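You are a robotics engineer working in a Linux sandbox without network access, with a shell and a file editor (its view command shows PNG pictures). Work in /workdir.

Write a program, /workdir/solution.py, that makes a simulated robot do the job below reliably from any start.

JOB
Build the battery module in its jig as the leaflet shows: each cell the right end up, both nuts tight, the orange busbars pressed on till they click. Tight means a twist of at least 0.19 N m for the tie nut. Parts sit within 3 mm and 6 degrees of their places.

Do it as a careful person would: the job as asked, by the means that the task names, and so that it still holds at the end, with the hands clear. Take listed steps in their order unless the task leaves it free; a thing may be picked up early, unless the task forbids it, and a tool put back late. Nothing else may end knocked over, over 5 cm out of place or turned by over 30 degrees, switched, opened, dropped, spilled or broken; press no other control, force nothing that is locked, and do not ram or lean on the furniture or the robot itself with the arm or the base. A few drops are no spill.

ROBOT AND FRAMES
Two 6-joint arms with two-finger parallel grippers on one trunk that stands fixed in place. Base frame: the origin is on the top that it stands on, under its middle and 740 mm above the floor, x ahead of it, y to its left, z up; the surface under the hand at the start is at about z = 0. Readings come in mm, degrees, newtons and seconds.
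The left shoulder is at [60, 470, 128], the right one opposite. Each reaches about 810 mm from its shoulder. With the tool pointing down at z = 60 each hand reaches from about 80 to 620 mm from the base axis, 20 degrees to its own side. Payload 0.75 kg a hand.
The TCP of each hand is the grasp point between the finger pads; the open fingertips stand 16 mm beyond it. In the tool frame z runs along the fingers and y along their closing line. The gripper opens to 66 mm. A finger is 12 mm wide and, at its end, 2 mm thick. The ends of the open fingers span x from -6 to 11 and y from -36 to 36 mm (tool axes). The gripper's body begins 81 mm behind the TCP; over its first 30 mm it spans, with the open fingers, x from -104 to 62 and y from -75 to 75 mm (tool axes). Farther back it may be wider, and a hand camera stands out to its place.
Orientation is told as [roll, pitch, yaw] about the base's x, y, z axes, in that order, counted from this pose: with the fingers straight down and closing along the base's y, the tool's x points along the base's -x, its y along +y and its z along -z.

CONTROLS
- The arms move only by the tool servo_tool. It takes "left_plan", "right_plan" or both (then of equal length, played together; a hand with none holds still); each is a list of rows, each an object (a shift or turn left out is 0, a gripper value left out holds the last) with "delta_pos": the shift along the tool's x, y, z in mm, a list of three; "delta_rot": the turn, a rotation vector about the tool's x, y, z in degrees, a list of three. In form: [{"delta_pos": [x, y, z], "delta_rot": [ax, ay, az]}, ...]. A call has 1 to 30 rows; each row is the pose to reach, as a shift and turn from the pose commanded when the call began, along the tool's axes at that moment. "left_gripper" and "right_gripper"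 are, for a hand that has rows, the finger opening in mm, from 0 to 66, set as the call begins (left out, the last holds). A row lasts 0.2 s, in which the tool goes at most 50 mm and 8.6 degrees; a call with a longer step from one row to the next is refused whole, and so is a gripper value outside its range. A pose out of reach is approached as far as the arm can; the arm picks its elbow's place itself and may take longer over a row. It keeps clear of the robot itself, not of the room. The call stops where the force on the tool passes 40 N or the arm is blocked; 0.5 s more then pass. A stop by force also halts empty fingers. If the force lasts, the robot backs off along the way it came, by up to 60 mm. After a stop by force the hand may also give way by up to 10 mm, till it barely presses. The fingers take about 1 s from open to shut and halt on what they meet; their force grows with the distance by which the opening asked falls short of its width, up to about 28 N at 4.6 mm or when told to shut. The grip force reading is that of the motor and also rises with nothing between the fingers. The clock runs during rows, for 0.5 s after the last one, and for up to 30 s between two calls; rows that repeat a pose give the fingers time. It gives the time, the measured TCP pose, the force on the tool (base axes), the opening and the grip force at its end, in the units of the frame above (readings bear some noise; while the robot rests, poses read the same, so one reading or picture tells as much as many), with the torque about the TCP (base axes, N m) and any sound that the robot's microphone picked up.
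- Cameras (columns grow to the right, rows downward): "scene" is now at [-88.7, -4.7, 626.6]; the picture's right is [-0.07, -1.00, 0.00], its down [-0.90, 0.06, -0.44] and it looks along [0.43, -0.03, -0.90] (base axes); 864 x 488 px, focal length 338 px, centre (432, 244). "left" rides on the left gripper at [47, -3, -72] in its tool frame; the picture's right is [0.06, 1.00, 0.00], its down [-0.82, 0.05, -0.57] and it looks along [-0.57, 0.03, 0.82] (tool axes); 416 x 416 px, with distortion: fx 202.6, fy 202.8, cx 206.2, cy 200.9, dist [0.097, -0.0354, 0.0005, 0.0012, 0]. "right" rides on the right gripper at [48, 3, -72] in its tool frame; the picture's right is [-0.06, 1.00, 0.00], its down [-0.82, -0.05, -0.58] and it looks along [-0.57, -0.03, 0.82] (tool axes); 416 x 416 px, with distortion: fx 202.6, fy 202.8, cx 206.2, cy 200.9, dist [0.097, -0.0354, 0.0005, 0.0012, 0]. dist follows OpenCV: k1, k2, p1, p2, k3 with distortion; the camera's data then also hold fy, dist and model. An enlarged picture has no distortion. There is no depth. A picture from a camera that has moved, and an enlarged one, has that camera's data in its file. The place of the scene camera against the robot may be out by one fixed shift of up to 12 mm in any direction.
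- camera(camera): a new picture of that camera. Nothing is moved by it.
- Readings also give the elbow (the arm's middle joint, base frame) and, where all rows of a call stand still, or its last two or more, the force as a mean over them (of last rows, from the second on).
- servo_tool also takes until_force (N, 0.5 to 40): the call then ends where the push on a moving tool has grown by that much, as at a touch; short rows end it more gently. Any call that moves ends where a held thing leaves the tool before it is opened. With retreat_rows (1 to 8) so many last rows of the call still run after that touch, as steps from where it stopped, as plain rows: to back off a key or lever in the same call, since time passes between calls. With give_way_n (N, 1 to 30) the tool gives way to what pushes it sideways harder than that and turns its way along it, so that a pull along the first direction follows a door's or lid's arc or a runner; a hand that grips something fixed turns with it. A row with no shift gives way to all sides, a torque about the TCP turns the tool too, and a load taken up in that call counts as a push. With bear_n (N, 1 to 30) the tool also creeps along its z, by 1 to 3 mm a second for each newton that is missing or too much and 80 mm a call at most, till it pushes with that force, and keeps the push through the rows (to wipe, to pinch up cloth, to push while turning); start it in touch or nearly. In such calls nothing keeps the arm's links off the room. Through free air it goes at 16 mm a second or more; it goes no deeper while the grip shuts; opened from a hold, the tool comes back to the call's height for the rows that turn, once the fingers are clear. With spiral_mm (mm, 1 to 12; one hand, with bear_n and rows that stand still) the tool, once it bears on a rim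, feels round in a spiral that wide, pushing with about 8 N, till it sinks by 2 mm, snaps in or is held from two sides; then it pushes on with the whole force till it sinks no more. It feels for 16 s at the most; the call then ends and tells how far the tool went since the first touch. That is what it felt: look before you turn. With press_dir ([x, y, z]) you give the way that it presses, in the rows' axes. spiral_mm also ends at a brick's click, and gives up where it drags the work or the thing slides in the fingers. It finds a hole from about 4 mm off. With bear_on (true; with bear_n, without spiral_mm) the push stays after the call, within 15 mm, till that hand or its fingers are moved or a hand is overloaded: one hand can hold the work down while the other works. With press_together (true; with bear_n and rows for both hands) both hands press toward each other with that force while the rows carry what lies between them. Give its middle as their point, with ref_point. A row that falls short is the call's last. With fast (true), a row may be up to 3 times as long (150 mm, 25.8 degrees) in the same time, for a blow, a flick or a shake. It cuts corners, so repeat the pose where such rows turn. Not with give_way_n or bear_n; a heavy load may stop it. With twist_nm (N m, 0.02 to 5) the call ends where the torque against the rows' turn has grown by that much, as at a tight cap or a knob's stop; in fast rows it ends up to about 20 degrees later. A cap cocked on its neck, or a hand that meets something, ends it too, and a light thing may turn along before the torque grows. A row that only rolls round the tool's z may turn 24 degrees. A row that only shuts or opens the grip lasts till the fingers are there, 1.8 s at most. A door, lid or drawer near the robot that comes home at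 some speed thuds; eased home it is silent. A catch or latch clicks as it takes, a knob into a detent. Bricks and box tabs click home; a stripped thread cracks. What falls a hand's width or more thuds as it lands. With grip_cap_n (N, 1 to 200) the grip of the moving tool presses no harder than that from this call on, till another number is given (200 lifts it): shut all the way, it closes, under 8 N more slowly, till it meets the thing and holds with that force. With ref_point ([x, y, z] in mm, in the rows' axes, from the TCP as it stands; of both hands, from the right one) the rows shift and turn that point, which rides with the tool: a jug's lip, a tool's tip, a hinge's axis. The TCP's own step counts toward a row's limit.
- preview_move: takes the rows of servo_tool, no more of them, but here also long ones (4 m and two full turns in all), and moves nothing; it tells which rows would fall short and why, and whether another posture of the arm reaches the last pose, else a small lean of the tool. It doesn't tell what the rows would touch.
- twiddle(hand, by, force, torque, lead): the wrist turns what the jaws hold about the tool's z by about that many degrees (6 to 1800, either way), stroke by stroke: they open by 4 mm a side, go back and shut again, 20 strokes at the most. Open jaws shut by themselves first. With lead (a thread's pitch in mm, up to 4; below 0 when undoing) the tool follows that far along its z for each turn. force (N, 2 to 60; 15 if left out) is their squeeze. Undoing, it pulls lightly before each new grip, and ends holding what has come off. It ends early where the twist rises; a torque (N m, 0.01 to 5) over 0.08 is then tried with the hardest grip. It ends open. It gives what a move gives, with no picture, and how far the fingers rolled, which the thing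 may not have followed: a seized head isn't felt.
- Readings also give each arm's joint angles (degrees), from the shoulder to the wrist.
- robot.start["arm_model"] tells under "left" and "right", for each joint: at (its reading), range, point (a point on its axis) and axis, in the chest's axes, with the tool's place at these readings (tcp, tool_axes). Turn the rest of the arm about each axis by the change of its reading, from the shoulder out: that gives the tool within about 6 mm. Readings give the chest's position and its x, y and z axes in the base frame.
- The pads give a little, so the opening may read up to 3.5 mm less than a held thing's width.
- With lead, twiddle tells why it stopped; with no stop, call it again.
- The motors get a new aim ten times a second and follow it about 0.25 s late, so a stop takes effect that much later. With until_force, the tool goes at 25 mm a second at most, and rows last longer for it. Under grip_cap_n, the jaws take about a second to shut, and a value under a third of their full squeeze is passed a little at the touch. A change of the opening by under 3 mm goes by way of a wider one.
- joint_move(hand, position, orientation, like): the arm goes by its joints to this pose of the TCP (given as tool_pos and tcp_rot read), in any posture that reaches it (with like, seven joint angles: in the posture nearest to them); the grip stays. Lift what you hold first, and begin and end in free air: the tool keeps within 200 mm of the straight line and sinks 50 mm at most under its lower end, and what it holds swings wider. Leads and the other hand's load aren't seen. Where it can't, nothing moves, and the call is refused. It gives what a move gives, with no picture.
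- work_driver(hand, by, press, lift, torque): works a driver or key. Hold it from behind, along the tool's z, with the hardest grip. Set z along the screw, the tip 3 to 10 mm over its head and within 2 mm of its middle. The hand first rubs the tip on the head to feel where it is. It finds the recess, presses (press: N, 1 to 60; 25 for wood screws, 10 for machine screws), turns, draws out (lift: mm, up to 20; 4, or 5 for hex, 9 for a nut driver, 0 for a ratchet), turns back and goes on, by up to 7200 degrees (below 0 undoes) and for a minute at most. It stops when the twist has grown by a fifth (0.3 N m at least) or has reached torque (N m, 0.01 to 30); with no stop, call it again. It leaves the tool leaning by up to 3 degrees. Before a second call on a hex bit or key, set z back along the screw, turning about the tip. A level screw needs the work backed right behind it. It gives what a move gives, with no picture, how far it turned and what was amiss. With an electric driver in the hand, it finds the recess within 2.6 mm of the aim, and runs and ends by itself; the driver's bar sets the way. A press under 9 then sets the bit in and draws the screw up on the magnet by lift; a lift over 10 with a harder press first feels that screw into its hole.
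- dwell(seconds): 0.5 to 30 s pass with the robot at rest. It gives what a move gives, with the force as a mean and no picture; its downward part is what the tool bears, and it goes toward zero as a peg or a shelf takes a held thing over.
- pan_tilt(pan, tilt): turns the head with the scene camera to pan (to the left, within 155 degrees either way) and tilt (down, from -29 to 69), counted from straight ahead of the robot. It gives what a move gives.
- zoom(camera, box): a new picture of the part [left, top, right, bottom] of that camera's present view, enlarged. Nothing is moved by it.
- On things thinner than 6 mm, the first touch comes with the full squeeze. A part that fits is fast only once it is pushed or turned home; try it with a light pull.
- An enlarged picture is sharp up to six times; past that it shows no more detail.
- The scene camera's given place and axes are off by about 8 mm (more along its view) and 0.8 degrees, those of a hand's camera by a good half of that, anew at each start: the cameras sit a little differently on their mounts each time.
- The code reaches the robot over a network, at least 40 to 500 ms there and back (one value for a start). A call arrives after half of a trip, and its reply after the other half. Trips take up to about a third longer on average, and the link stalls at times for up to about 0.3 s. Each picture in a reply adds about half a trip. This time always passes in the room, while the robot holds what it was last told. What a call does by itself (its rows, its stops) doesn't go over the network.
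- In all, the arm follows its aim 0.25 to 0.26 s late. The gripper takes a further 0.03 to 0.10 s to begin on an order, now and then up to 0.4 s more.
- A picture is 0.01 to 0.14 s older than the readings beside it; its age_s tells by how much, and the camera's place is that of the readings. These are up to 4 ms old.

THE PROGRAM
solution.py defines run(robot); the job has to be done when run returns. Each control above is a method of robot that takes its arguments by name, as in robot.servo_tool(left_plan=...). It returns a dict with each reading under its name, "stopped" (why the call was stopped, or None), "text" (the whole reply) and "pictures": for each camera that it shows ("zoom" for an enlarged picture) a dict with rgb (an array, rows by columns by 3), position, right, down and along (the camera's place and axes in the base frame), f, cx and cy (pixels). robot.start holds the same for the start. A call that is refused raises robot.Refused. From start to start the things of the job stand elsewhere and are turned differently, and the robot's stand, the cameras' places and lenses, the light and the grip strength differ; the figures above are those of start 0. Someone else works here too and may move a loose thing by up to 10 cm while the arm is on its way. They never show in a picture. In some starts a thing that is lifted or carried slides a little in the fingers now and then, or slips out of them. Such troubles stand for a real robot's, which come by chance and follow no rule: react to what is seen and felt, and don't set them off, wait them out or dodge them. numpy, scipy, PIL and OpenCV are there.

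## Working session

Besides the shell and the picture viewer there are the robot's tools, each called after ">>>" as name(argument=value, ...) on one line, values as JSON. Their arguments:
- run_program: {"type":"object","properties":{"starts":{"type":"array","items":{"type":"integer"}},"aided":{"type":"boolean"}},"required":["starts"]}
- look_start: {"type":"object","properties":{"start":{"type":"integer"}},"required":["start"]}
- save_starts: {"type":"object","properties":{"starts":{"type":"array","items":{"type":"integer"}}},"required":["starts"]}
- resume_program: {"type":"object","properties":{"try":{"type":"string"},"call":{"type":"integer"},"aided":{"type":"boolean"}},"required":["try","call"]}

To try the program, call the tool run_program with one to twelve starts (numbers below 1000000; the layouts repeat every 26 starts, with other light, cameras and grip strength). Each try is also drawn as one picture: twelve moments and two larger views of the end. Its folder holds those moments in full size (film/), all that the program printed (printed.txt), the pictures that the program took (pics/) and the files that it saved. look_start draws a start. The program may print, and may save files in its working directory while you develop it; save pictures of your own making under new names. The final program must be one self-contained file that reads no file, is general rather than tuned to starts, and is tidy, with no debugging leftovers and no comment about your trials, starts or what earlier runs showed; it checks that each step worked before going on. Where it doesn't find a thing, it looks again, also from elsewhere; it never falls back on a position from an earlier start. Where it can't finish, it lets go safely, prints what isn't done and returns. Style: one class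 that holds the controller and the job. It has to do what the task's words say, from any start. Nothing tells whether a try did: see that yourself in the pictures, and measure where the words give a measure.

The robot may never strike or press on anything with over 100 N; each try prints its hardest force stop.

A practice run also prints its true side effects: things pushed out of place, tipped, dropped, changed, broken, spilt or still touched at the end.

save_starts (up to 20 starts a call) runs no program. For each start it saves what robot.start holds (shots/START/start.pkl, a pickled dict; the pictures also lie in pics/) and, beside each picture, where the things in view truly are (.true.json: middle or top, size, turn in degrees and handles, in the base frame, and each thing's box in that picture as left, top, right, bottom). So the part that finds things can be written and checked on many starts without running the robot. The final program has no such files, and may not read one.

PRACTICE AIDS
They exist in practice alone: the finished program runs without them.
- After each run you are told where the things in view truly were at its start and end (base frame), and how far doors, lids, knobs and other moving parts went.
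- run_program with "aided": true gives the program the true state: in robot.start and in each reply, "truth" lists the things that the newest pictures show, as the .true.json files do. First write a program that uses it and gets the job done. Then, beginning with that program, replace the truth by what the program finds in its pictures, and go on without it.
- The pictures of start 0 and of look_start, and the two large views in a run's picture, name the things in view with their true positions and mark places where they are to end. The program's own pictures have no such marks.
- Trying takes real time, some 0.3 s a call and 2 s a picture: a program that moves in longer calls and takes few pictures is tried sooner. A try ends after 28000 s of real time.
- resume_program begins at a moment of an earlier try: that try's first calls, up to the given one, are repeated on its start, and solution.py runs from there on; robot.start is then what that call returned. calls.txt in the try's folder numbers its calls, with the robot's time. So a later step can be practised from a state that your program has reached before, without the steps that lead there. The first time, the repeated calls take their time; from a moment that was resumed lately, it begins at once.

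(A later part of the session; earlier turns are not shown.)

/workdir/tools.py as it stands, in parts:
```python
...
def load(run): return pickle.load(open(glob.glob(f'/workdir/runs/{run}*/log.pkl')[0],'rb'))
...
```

View /workdir/pics/m.png

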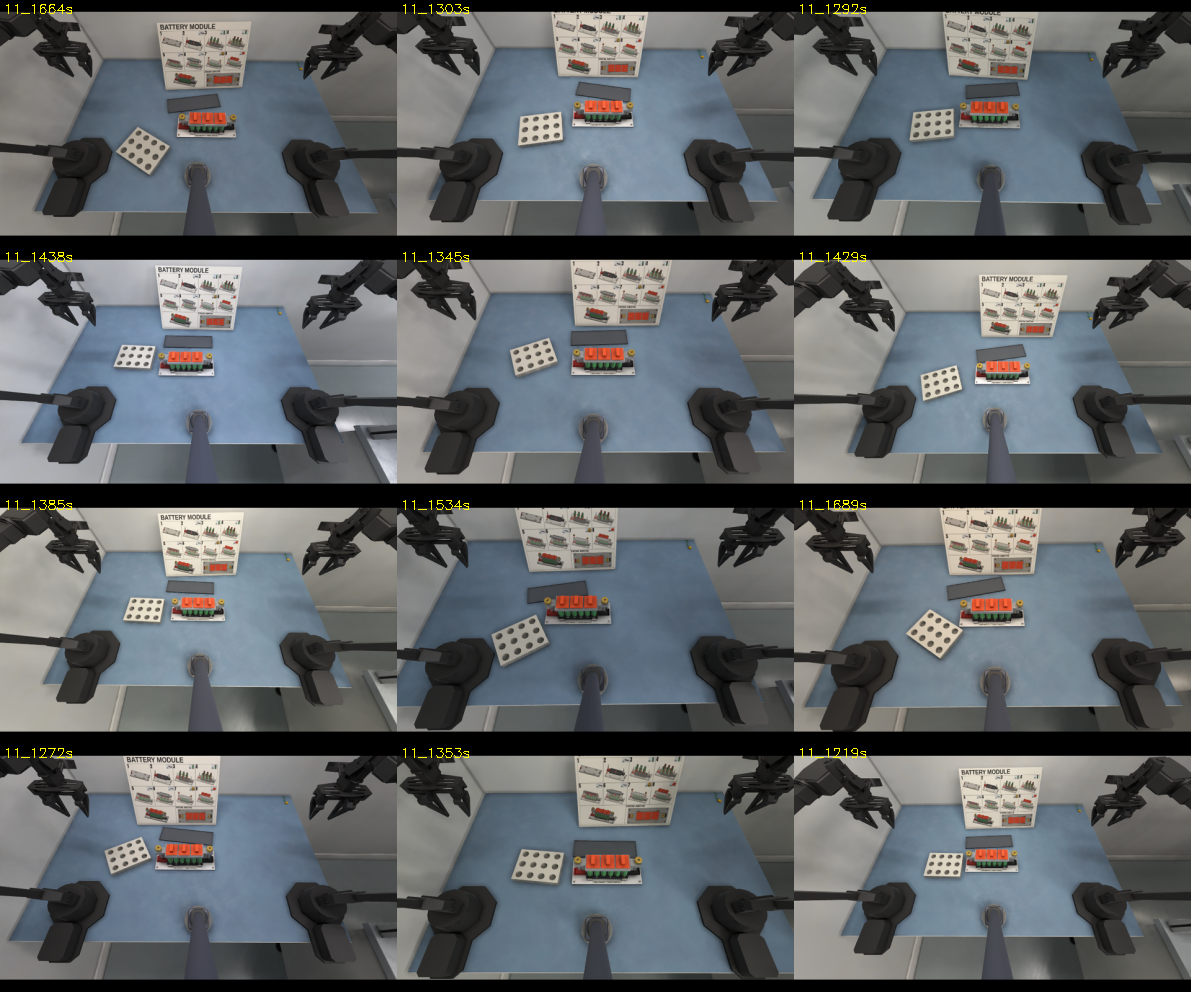

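```bash
cd /workdir && sed -n 1,12p runs/070_start381/calls.txt | cut -c1-260; echo ...; for d in runs/069_start* runs/070_start*; do echo $d click=$(grep -ci click $d/calls.txt) thud=$(grep -ci thud $d/calls.txt) crack=$(grep -ci crack $d/calls.txt) left=$(grep -ci "left the\|slip" $d/calls.txt); done; cut -d' ' -f3- runs/070_start381/calls.txt | sed 's/[0-9.-]\+//g' | cut -c1-120 | sort | uniq -c | sort -rn | head -20
```

```text
1 1.2 s pan_tilt
2 1.4 s camera
3 2.3 s joint_move
4 5.3 s servo_tool
5 6.2 s joint_move
6 10.7 s servo_tool
7 10.9 s zoom
8 11.2 s zoom
9 11.4 s zoom
10 11.7 s zoom
11 12.0 s zoom
12 12.3 s zoom
...
runs/069_start364 click=0 thud=0 crack=0 left=0
runs/069_start365 click=0 thud=0 crack=0 left=0
runs/069_start366 click=0 thud=0 crack=0 left=0
runs/069_start367 click=0 thud=0 crack=0 left=0
runs/069_start368 click=0 thud=0 crack=0 left=0
runs/069_start369 click=0 thud=0 crack=0 left=0
runs/069_start370 click=0 thud=0 crack=0 left=0
runs/069_start371 click=0 thud=0 crack=0 left=0
runs/069_start372 click=0 thud=0 crack=0 left=0
runs/069_start373 click=0 thud=0 crack=0 left=0
runs/069_start374 click=0 thud=0 crack=0 left=0
runs/069_start389 click=0 thud=0 crack=0 left=0
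runs/070_start375 click=0 thud=0 crack=0 left=0
runs/070_start376 click=0 thud=0 crack=0 left=0
runs/070_start377 click=0 thud=0 crack=0 left=0
runs/070_start378 click=0 thud=0 crack=0 left=0
runs/070_start379 click=0 thud=0 crack=0 left=0
runs/070_start380 click=0 thud=0 crack=0 left=0
runs/070_start381 click=0 thud=0 crack=0 left=0
runs/070_start382 click=0 thud=0 crack=0 left=0
runs/070_start383 click=0 thud=0 crack=0 left=0
runs/070_start384 click=0 thud=0 crack=0 left=0
runs/070_start385 click=0 thud=0 crack=0 left=0
runs/070_start386 click=0 thud=0 crack=0 left=0
    598 s servo_tool
    252 s zoom
      5 s joint_move
      1 s pan_tilt
      1 s camera
```

```bash
cd /workdir && sed -n 385,590p solution.py
```

```text
JIG_TOP, HOLDER_TOP, SOCKET_FLOOR, SHOULDER, STUD_TOP = 10.0, 22.0, 4.0, 65.0, 93.0
COLUMNS, ROWS, STUDS = (np.arange(6) - 2.5) * 26.0, (-18.0, 18.0), (-106.0, 106.0)
FOOT = 120.0  # the radius of an arm's foot
CELL_LENGTH, PLATE_HEIGHT, UPPER_HEIGHT, NUT_HEIGHT, BUSBAR_HEIGHT = 70.0, 42.0, 14.0, 17.0, 24.0
SOCKETS = [(x, y) for x in COLUMNS for y in ROWS]


def jig_model():
    red, black = ((-129.7, -122), (-14, 14), (10, 20.5)), ((122, 129.7), (-14, 14), (10, 20.5))
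    edges = [top((-135.2, 135.2), (-51.2, 51.2), JIG_TOP, LIGHT, step=4),
             outline(*red, RED, 'X', 2), outline(*black, DARK, 'x', 2)]
    edges += [ring((x, y, 13.2), 2.1, DARK, 8, least=0.49) for x in (-126, 126) for y in (-42, 42)]
    guides = [box((x - 9, x + 9), y, (10, 20)) for x in (-66, 66) for y in ((-40, -31), (31, 40))]
    return model(edges, [box((-136, 136), (-52, 52), (0, JIG_TOP)), box(*red), box(*black)] + guides)


def lower_model():
    body = (-80, 80), (-30.5, 30.5), (0, HOLDER_TOP)
    red, black = ((-120, -80), (-15, 15), (0, 21)), ((80, 120), (-15, 15), (0, 21))
    edges = [outline(*body, DARK), outline(*red, RED, 'X', 2), outline(*black, DARK, 'x')]
    for x, y in SOCKETS:
        edges += [ring((x, y, HOLDER_TOP), 12.3, DARK, 14), ring((x, y, 4.1), 4.9, WARM, 8, least=0.88)]
    posts = [cylinder(x, r, z) for x in STUDS for r, z in ((6, (21, SHOULDER)), (3, (SHOULDER, STUD_TOP)))]
    tab = box((84, 90, 96, 116), (-11, -5, 5, 11), (21,))
    marks = [(tab * (-1, 1, 1), True), (tab, False)]
    return model(edges, [box(*body), box(*red), box(*black)] + posts, marks=marks)


def upper_model():
    body, tabs = ((-80, 80), (-30.5, 30.5)), ((-120, 120), (-15, 15))
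    edges = [top(*body, UPPER_HEIGHT, LIGHT, 'yY'), top((-120, -82), tabs[1], UPPER_HEIGHT, LIGHT, 'xyY'),
             top((82, 120), tabs[1], UPPER_HEIGHT, LIGHT, 'XyY')]
    edges += [top(body[0], y, UPPER_HEIGHT, LIGHT, 'xX') for y in ((-30, -16), (16, 30))]
    edges += [ring((x, y, UPPER_HEIGHT), 5.4, DARK, 12) for x, y in SOCKETS]
    edges += [ring((x, 0, UPPER_HEIGHT), 3.4, DARK, 10) for x in STUDS]
    return model(edges, [box(*body, (0, UPPER_HEIGHT)), box(*tabs, (0, UPPER_HEIGHT))])


def cell_model(plus_up):
    """A cell as it stands; its plus end has a red cap."""
    flank = np.arange(1.5, 69, 2.5)
    cap = flank > 60 if plus_up else flank < 10
    if plus_up:
        edges = [ring((0, 0, 69.3), 10.45, RED, 28, rim=True), ring((0, 0, 69.8), 4.4, LIGHT, 16),
                 faint(ring((0, 0, 0.5), 10.4, GREEN, 28, -Z, True))]
    else:
        edges = [ring((0, 0, 69.7), 10.45, GREEN, 28, rim=True), ring((0, 0, 70), 8.6, GREEN, 24, own=1),
                 faint(ring((0, 0, 1.3), 10.4, RED, 28, -Z, True))]
    flanks = [(0, 10.5, flank[cap], RED), (0, 10.5, flank[~cap], GREEN)]
    return model(edges, [cylinder(0, 10.5, (0.5, 69.5))], flanks, [(cylinder(0, 7.5, (69.5,)), plus_up)])


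def plate_model():
    """The plate has a pink pad on each side."""
    face = (-98.4, 98.4), (-5.5, 5.5), PLATE_HEIGHT - 0.2, LIGHT
    edges = [top(*face, 'yY'), top(*face, 'xX', 1.5)]
    for side in (-1, 1):
        edges += [line((-75, 6 * side, 1.8), (75, 6 * side, 1.8), Z, side * Y, RED)]
        edges += [line((x, 6 * side, 4), (x, 6 * side, 38), -np.sign(x) * X, side * Y, RED, step=2)
                  for x in (-78.3, 78.3)]
    return model(edges, [box((-98.5, 98.5), (-5.6, 5.6), (0, PLATE_HEIGHT))], bevel=1.0)


def nut_model():
    """The nut's knurled body stands on a narrow collar; its faces are brighter than its flanks."""
    edges = [ring((0, 0, 16.7), 12.7, WARM, 36, rim=True), ring((0, 0, 5.7), 12.7, WARM, 36, -Z, True),
             ring((0, 0, 16.15), 3.3, DARK, 12), ring((0, 0, 0.85), 3.3, DARK, 12, -Z, least=0.3),
             faint(ring((0, 0, 16.3), 12.7, LIGHT, 36, None, least=0.2))]
    for r, z in ((12.7, 6.1), (6.8, 0.3)):
        edges.append(faint(ring((0, 0, z), r, LIGHT, 36, None, least=0.65)))
        edges[-1][:, 9:12] = (edges[-1][:, 9:12] - Z) / np.sqrt(2)
    solids = [cylinder(0, 12.7, (6, NUT_HEIGHT)), cylinder(0, 7, (0, 6))]
    return model(edges, solids, [(0, 12.7, np.arange(7.5, 16, 1.5), WARM)])


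def busbar_model():
    """The busbar's sheet stands on four pegs and has a handle."""
    sheet, handle = ((-23.9, 23.9), (-26.9, 26.9), (5, 9.7)), ((-6.8, 6.8), (-17.8, 17.8), (9.7, BUSBAR_HEIGHT))
    pegs = box((-17, 17), (-22, 22), (0, 5))
    return model([outline(*sheet, RED, step=2), faint(outline(*handle, RED, 'z'))], [box(*sheet), box(*handle), pegs])


def finger_model(opening):
    """The two wedge-shaped fingers and the hand behind them, in the tool's frame."""
    edges = []
    solids = [box((-30, 33), (-75, 75), (-111, -81)), box((-35, 35), (-40, 40), (-230, -111)),
              box((-104, -35), (-28, 28), (-165, -85))]
    for side in (-1, 1):
        def at(x, y, back):
            return x, side * (opening / 2 + y), 16.0 - back
        edges += [line(at(7.9, 1.8, 0), at(14.9, 16.1, 34), -Z - X, -Z, DARK, step=1.5),
                  line(at(-2.0, 0, 0), at(-14.3, 3.4, 34), side * Y, -Z, DARK, step=1.5),
                  line(at(-1.0, 0, 0), at(6.9, 0, 0), side * Y, -Z, DARK, step=1.0)]
        wedge = [at(x, y, 0) for x in (-2, 7.9) for y in (0, 1.8)]
        wedge += [at(x, y, 52) for x in (-20.8, 18.7) for y in (5.2, 23.6)]
        solids += [np.array(wedge), np.array([at(x, y, b) for x in (-27, 33) for y in (6, 27) for b in (54, 97)])]
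    return model(edges, solids)


def leaflet_model():
    """The leaflet's stand, with its origin in the middle of its foot; it leans back along x."""
    edges = [line((0, -210, 0), (0, 210, 0), X, Z, LIGHT, step=8)]
    edges += [line((3, y, 4), (40, y, 61), -np.sign(y) * Y, Z, LIGHT) for y in (-214, 214)]
    return model(edges, [np.array([(x, y, z) for x, z in ((0, 0), (165, 253), (330, 0)) for y in (-214, 214)])])


def stand_model(cells=()):
    """The robot's pole, which leans back, the feet of its arms, and the tray around cells at these points."""
    solids = [cylinder(0, 50, (0, 40)), cylinder(0, 38, (0, 130))]
    solids += [np.vstack([cylinder(0, 28, (100,)), cylinder(-160, 28, (600,))])]
    solids += [cylinder(60, r, (0, z)) + y * Y for y in (-470, 470) for r, z in ((FOOT, 20), (108, 70), (70, 190))]
    if len(cells):
        near = cells[np.linalg.norm(cells - np.median(cells, axis=0), axis=1) < 110]
        solids += [np.vstack([cylinder(0, 30, (0, 24)) + cell * (1, 1, 0) for cell in near])] if len(near) else []
    return model([ring((0, 0, 0), 45, DARK)], solids)


MODELS = dict(leaflet=leaflet_model(), stand=stand_model(), jig=jig_model(), lower=lower_model(), upper=upper_model(),
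              plus=cell_model(True), minus=cell_model(False), plate=plate_model(), nut=nut_model(),
              busbar=busbar_model())


def sought(level, yaws, grid, slack, rock, floor=-99.0):
    """A kind of part rests at a level, give or take `slack` mm and `rock` degrees; below `floor` it is hidden."""
    spin = 20.0 if len(yaws) > 1 else 0.0
    return dict(level=level, yaws=yaws, grid=grid, floor=floor, resting=[30.0, 30.0, slack, rock, rock, spin])


def held(width, opening, pad, top, mass, grips, spins):
    """The fingers close along the part's y at the height `pad`.

    A grip is a tilt of the hand and a shift from the part's middle, both toward the camera; the first is the best.
    """
    return dict(width=width, opening=opening, pad=pad, top=top, mass=mass, grips=grips, spins=spins)


def fitted(approach, mouth, stages, play, ends=(0,), rest=0.0, give=5.0, proud=4.0, free=6.0):
    """Heights over the seat: where the part arrives, where it may catch, where it is lowered to, where it rests.

    At its mouth, the points `ends` along its underside have to be right within `play` mm.
    A part has caught on something if it seems `give` mm too high on its way down, or `proud` mm in the end.
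    The fingers open by `free` mm to let it go.
    """
    return dict(approach=approach, mouth=mouth, stages=stages, play=play, keys=box(ends, (0,), (0,)), rest=rest,
                give=give, proud=proud, free=free)


def rolling(colour, righting):
    """A round part may fall over; it is then found by its colour, which is one of colour_masks.

    It is stood up by grips that are given as (cost, tilt of the hand against its axis, pad),
    those that suit a lying part best coming first.
    """
    return dict(colour=colour, righting=righting)


ANY_SPIN = range(0, 360, 20)
CENTRED = [(tilt, 0) for tilt in (8, 0, 14, 20, 26, 32)]
ANYWHERE = [(tilt, shift) for shift in (0, -25, 25) for tilt, _ in CENTRED]
BETWEEN_POSTS = [(12, 0), (6, 0), (17, 0), (12, -20), (12, -35), (22, -35), (6, 18), (0, 30), (-8, 38)]
CELL = Record(**sought(4, [0], 1.0, 0.4, 1.0, 28.0), **held(21, 33, 59, CELL_LENGTH, 0.05, CENTRED, ANY_SPIN),
              **fitted(82, 18, (10, -3), 0.7, proud=8.0),
              **rolling(0, [(0, 58, 59), (0, 35, 59), (0, 10, 59), (1, 70, 59), (3, 78, 59), (2, 58, 45), (12, 140, 12)]
                        + [(9 + (pad != 35), tilt, pad) for pad in (35, 55, 15) for tilt in (90, -90)]))
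NUT = Record(**sought(0, [0], 1.0, 0.2, 0.2), **held(26, 38, 11, NUT_HEIGHT, 0, [(0, 0)], ANY_SPIN),
             **fitted(40, 14, (12, 10, 8, 3), 0.5, rest=6.0),
             **rolling(2, [(0, 48, 11), (0, 35, 11), (0, 20, 11), (0, 138, 6.5), (36, 90, 11), (36, -90, 11),
                           (50, 180, 8)]))
KINDS = dict(  # in the order in which they are sought
    jig=Record(**sought(0, range(-130, -49, 2), 2.0, 0.2, 0.05)),
    leaflet=Record(**sought(0, range(-30, 31, 2), 4.0, 6.0, 1.0)),
    lower=Record(**sought(0, range(0, 360, 3), 2.0, 0.2, 0.1), **held(61, 66, 11, HOLDER_TOP, 0.1, BETWEEN_POSTS, (0,)),
                 **fitted(45, 10, (3, 0, -3), 1.0, (-100, 100), give=8.0)),
    upper=Record(**sought(0, range(0, 180, 3), 2.0, 0.2, 0.1),
                 **held(61, 66, 9, UPPER_HEIGHT, 0.05, ANYWHERE, (0, 180)),
                 **fitted(50, 28, (22, 10, -3), 0.8, STUDS, proud=5.0)),
    plus=CELL,
    minus=CELL,
    plate=Record(**sought(0, range(0, 180, 3), 2.0, 0.2, 0.2),
                 **held(12, 30, 37, PLATE_HEIGHT, 0.1, ANYWHERE, (0, 180)),
                 **fitted(82, 52, (37, 21), 0.8, (-85, 85), free=4.0)),
    busbar=Record(**sought(5, range(0, 180, 6), 2.0, 1.5, 3.0), **held(36, 47, 18, BUSBAR_HEIGHT, 0, CENTRED, (0, 180)),
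                  **fitted(30, 5, (-3, -8, -14, -20), 0.8, (-13, 13), free=30.0)),
    nut=NUT)


def places(name, kind, on, spots):
    return [Record(name=name, kind=kind, on=on, seat=pose(spot)) for spot in spots]


LEAFLET = (places('the lower holder', 'lower', 'jig', [JIG_TOP * Z])
           + places('a minus-up cell', 'minus', 'lower', box(COLUMNS[4::-2], ROWS, [SOCKET_FLOOR]))
           + places('a plus-up cell', 'plus', 'lower', box(COLUMNS[5::-2], ROWS, [SOCKET_FLOOR]))
           + places('the cooling plate', 'plate', 'lower', [HOLDER_TOP * Z])
           + places('the upper holder', 'upper', 'lower', [SHOULDER * Z])
           + places('a tie nut', 'nut', 'upper', box(STUDS[::-1], [0], [UPPER_HEIGHT]))
           + places('a busbar', 'busbar', 'upper', box((-52, 0, 52), [0], [UPPER_HEIGHT - 4.5])))
PITCH, STROKE = 1.0, 170.0  # of the nuts' thread, and of the wrist that turns them
TIGHT = 0.4  # N m as read, which includes the wrist's friction


# ---------------------------------------------------------------- the arms

JOINTS = [0, 1, 3, 4, 5, 6]  # the entries of a joint reading that move
# How far each joint trails its aim, to begin with, by the terms of lag_terms; and how unsure that is.
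LAG = np.array([[0, 0, 0.16, 0], [0.09, 0.18, 0.21, 0.1], [0, 0.1, 0.15, 0.05],
```

```bash
cd /workdir && cat runs/070_start381/pics/$(ls runs/070_start381/pics | grep json | tail -1); echo; cat > pol.py <<'E'
import sys, glob, json, cv2, numpy as np
tiles=[]
for d in sorted(glob.glob(f'runs/{sys.argv[1]}_start*')):
    fs=sorted(glob.glob(d+'/pics/*_zoom.json'), key=lambda f:int(f.split('/')[-1].split('_')[0]))
    head=[json.load(open(f))['position'][2]>550 for f in fs]
    # the first head picture after at least 60 hand pictures in all, that is a close-up
    best=None
    for i,f in enumerate(fs):
        if head[i] and (i==0 or not head[i-1]) and not (i+2<len(fs) and head[i+1] and head[i+2]) and i-sum(head[:i])>100:
            best=f;break
    im=cv2.imread(best.replace('.json','.png'))
    im=cv2.resize(im,(540,305)); cv2.putText(im,d[-3:],(5,20),0,0.7,(0,255,255),2); tiles.append(im)
while len(tiles)%3: tiles.append(0*tiles[0])
cv2.imwrite('pics/m.png',np.vstack([np.hstack(tiles[i:i+3]) for i in range(0,len(tiles),3)]))
E
python pol.py 070
```

```text
{"position": [267.5, 10.1, 222.3], "right": [0.9979, 0.0638, 0.0066], "down": [0.0417, -0.7236, 0.689], "along": [0.0488, -0.6873, -0.7247], "f": 213.8, "cx": 207.0, "cy": 200.7, "age_s": 0.031}
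```

View /workdir/pics/m.png

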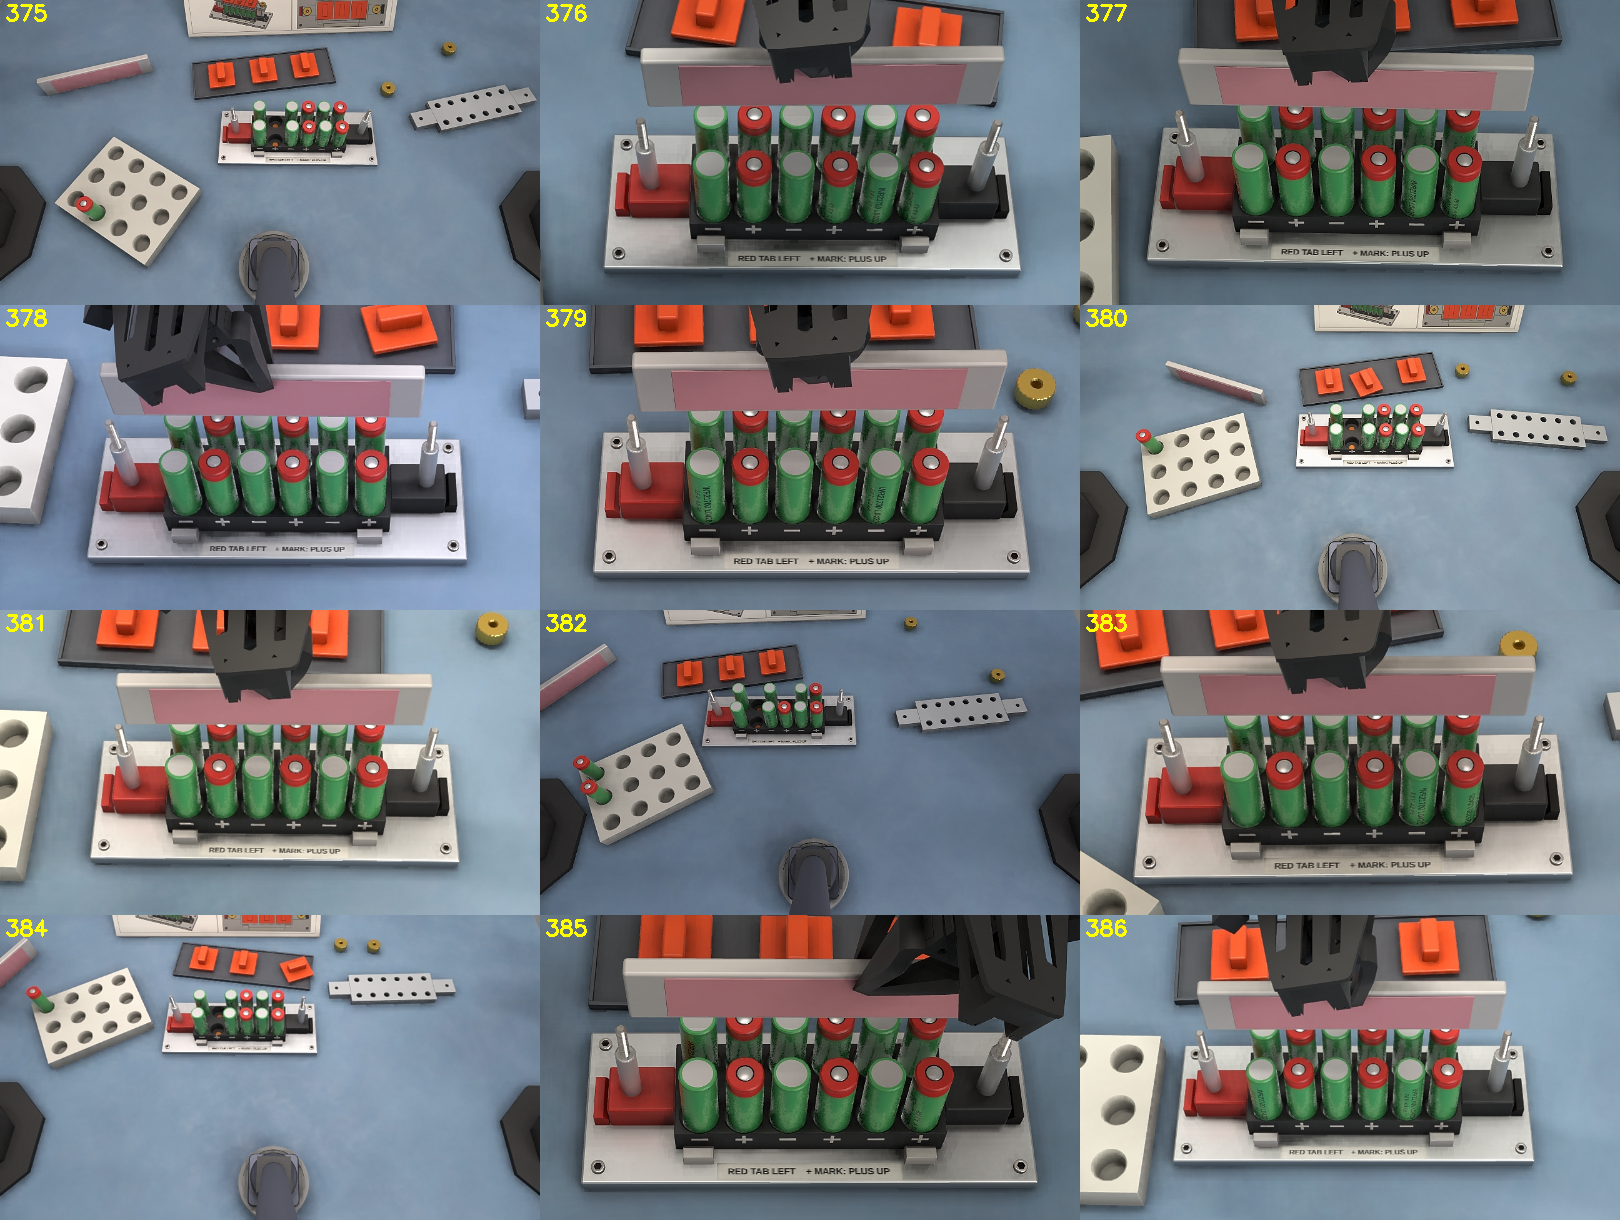

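```bash
cd /workdir && cat > pol.py <<'E'
import sys, glob, json, cv2, numpy as np
tiles=[]
for d in sorted(sum([glob.glob(f'runs/{a}*') for a in sys.argv[1:]],[])):
    fs=sorted(glob.glob(d+'/pics/*_zoom.json'), key=lambda f:int(f.split('/')[-1].split('_')[0]))
    js=[json.load(open(f)) for f in fs]
    head=[j['position'][2]>550 for j in js]
    c=[i for i in range(len(fs)) if head[i] and not head[i-1] and i-sum(head[:i])>100 and js[i]['f']>1000 and not (head[i+1] and head[i+2])]
    k=c[0]
    for i in c[1:]:
        if i-k<=2: k=i
    im=cv2.imread(fs[k].replace('.json','.png'))
    im=cv2.resize(im,(480,271)); cv2.putText(im,d[-3:],(5,20),0,0.7,(0,255,255),2); tiles.append(im)
n=3 if len(tiles)>4 else 2
while len(tiles)%n: tiles.append(0*tiles[0])
cv2.imwrite('pics/m.png',np.vstack([np.hstack(tiles[i:i+n]) for i in range(0,len(tiles),n)]))
E
python pol.py 070_start375 070_start380 070_start382 070_start384; cp pics/m.png pics/m1.png
cat > retry.py <<'E'
import sys, glob, json, cv2, numpy as np
# the last hand pictures before each fresh survey
rows=[]
for d in sorted(sum([glob.glob(f'runs/{a}*') for a in sys.argv[1:]],[])):
    fs=sorted(glob.glob(d+'/pics/*_zoom.json'), key=lambda f:int(f.split('/')[-1].split('_')[0]))
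    head=[json.load(open(f))['position'][2]>550 for f in fs]
    for i in range(12,len(fs)-9):
        if not head[i-1] and all(head[i:i+9]):
            row=[]
            for k in (i-3,i-2,i-1,i+4,i+7):
                im=cv2.imread(fs[k].replace('.json','.png'))
                im=cv2.resize(im,(200 if not head[k] or k<i else 354,200)); cv2.putText(im,d[-3:]+' '+fs[k].split('/')[-1][:4],(5,20),0,0.6,(0,255,255),2); row.append(im)
            rows.append(np.hstack(row))
cv2.imwrite('pics/m.png',np.vstack(rows))
E
python retry.py 070
```

```text
(no output)
```

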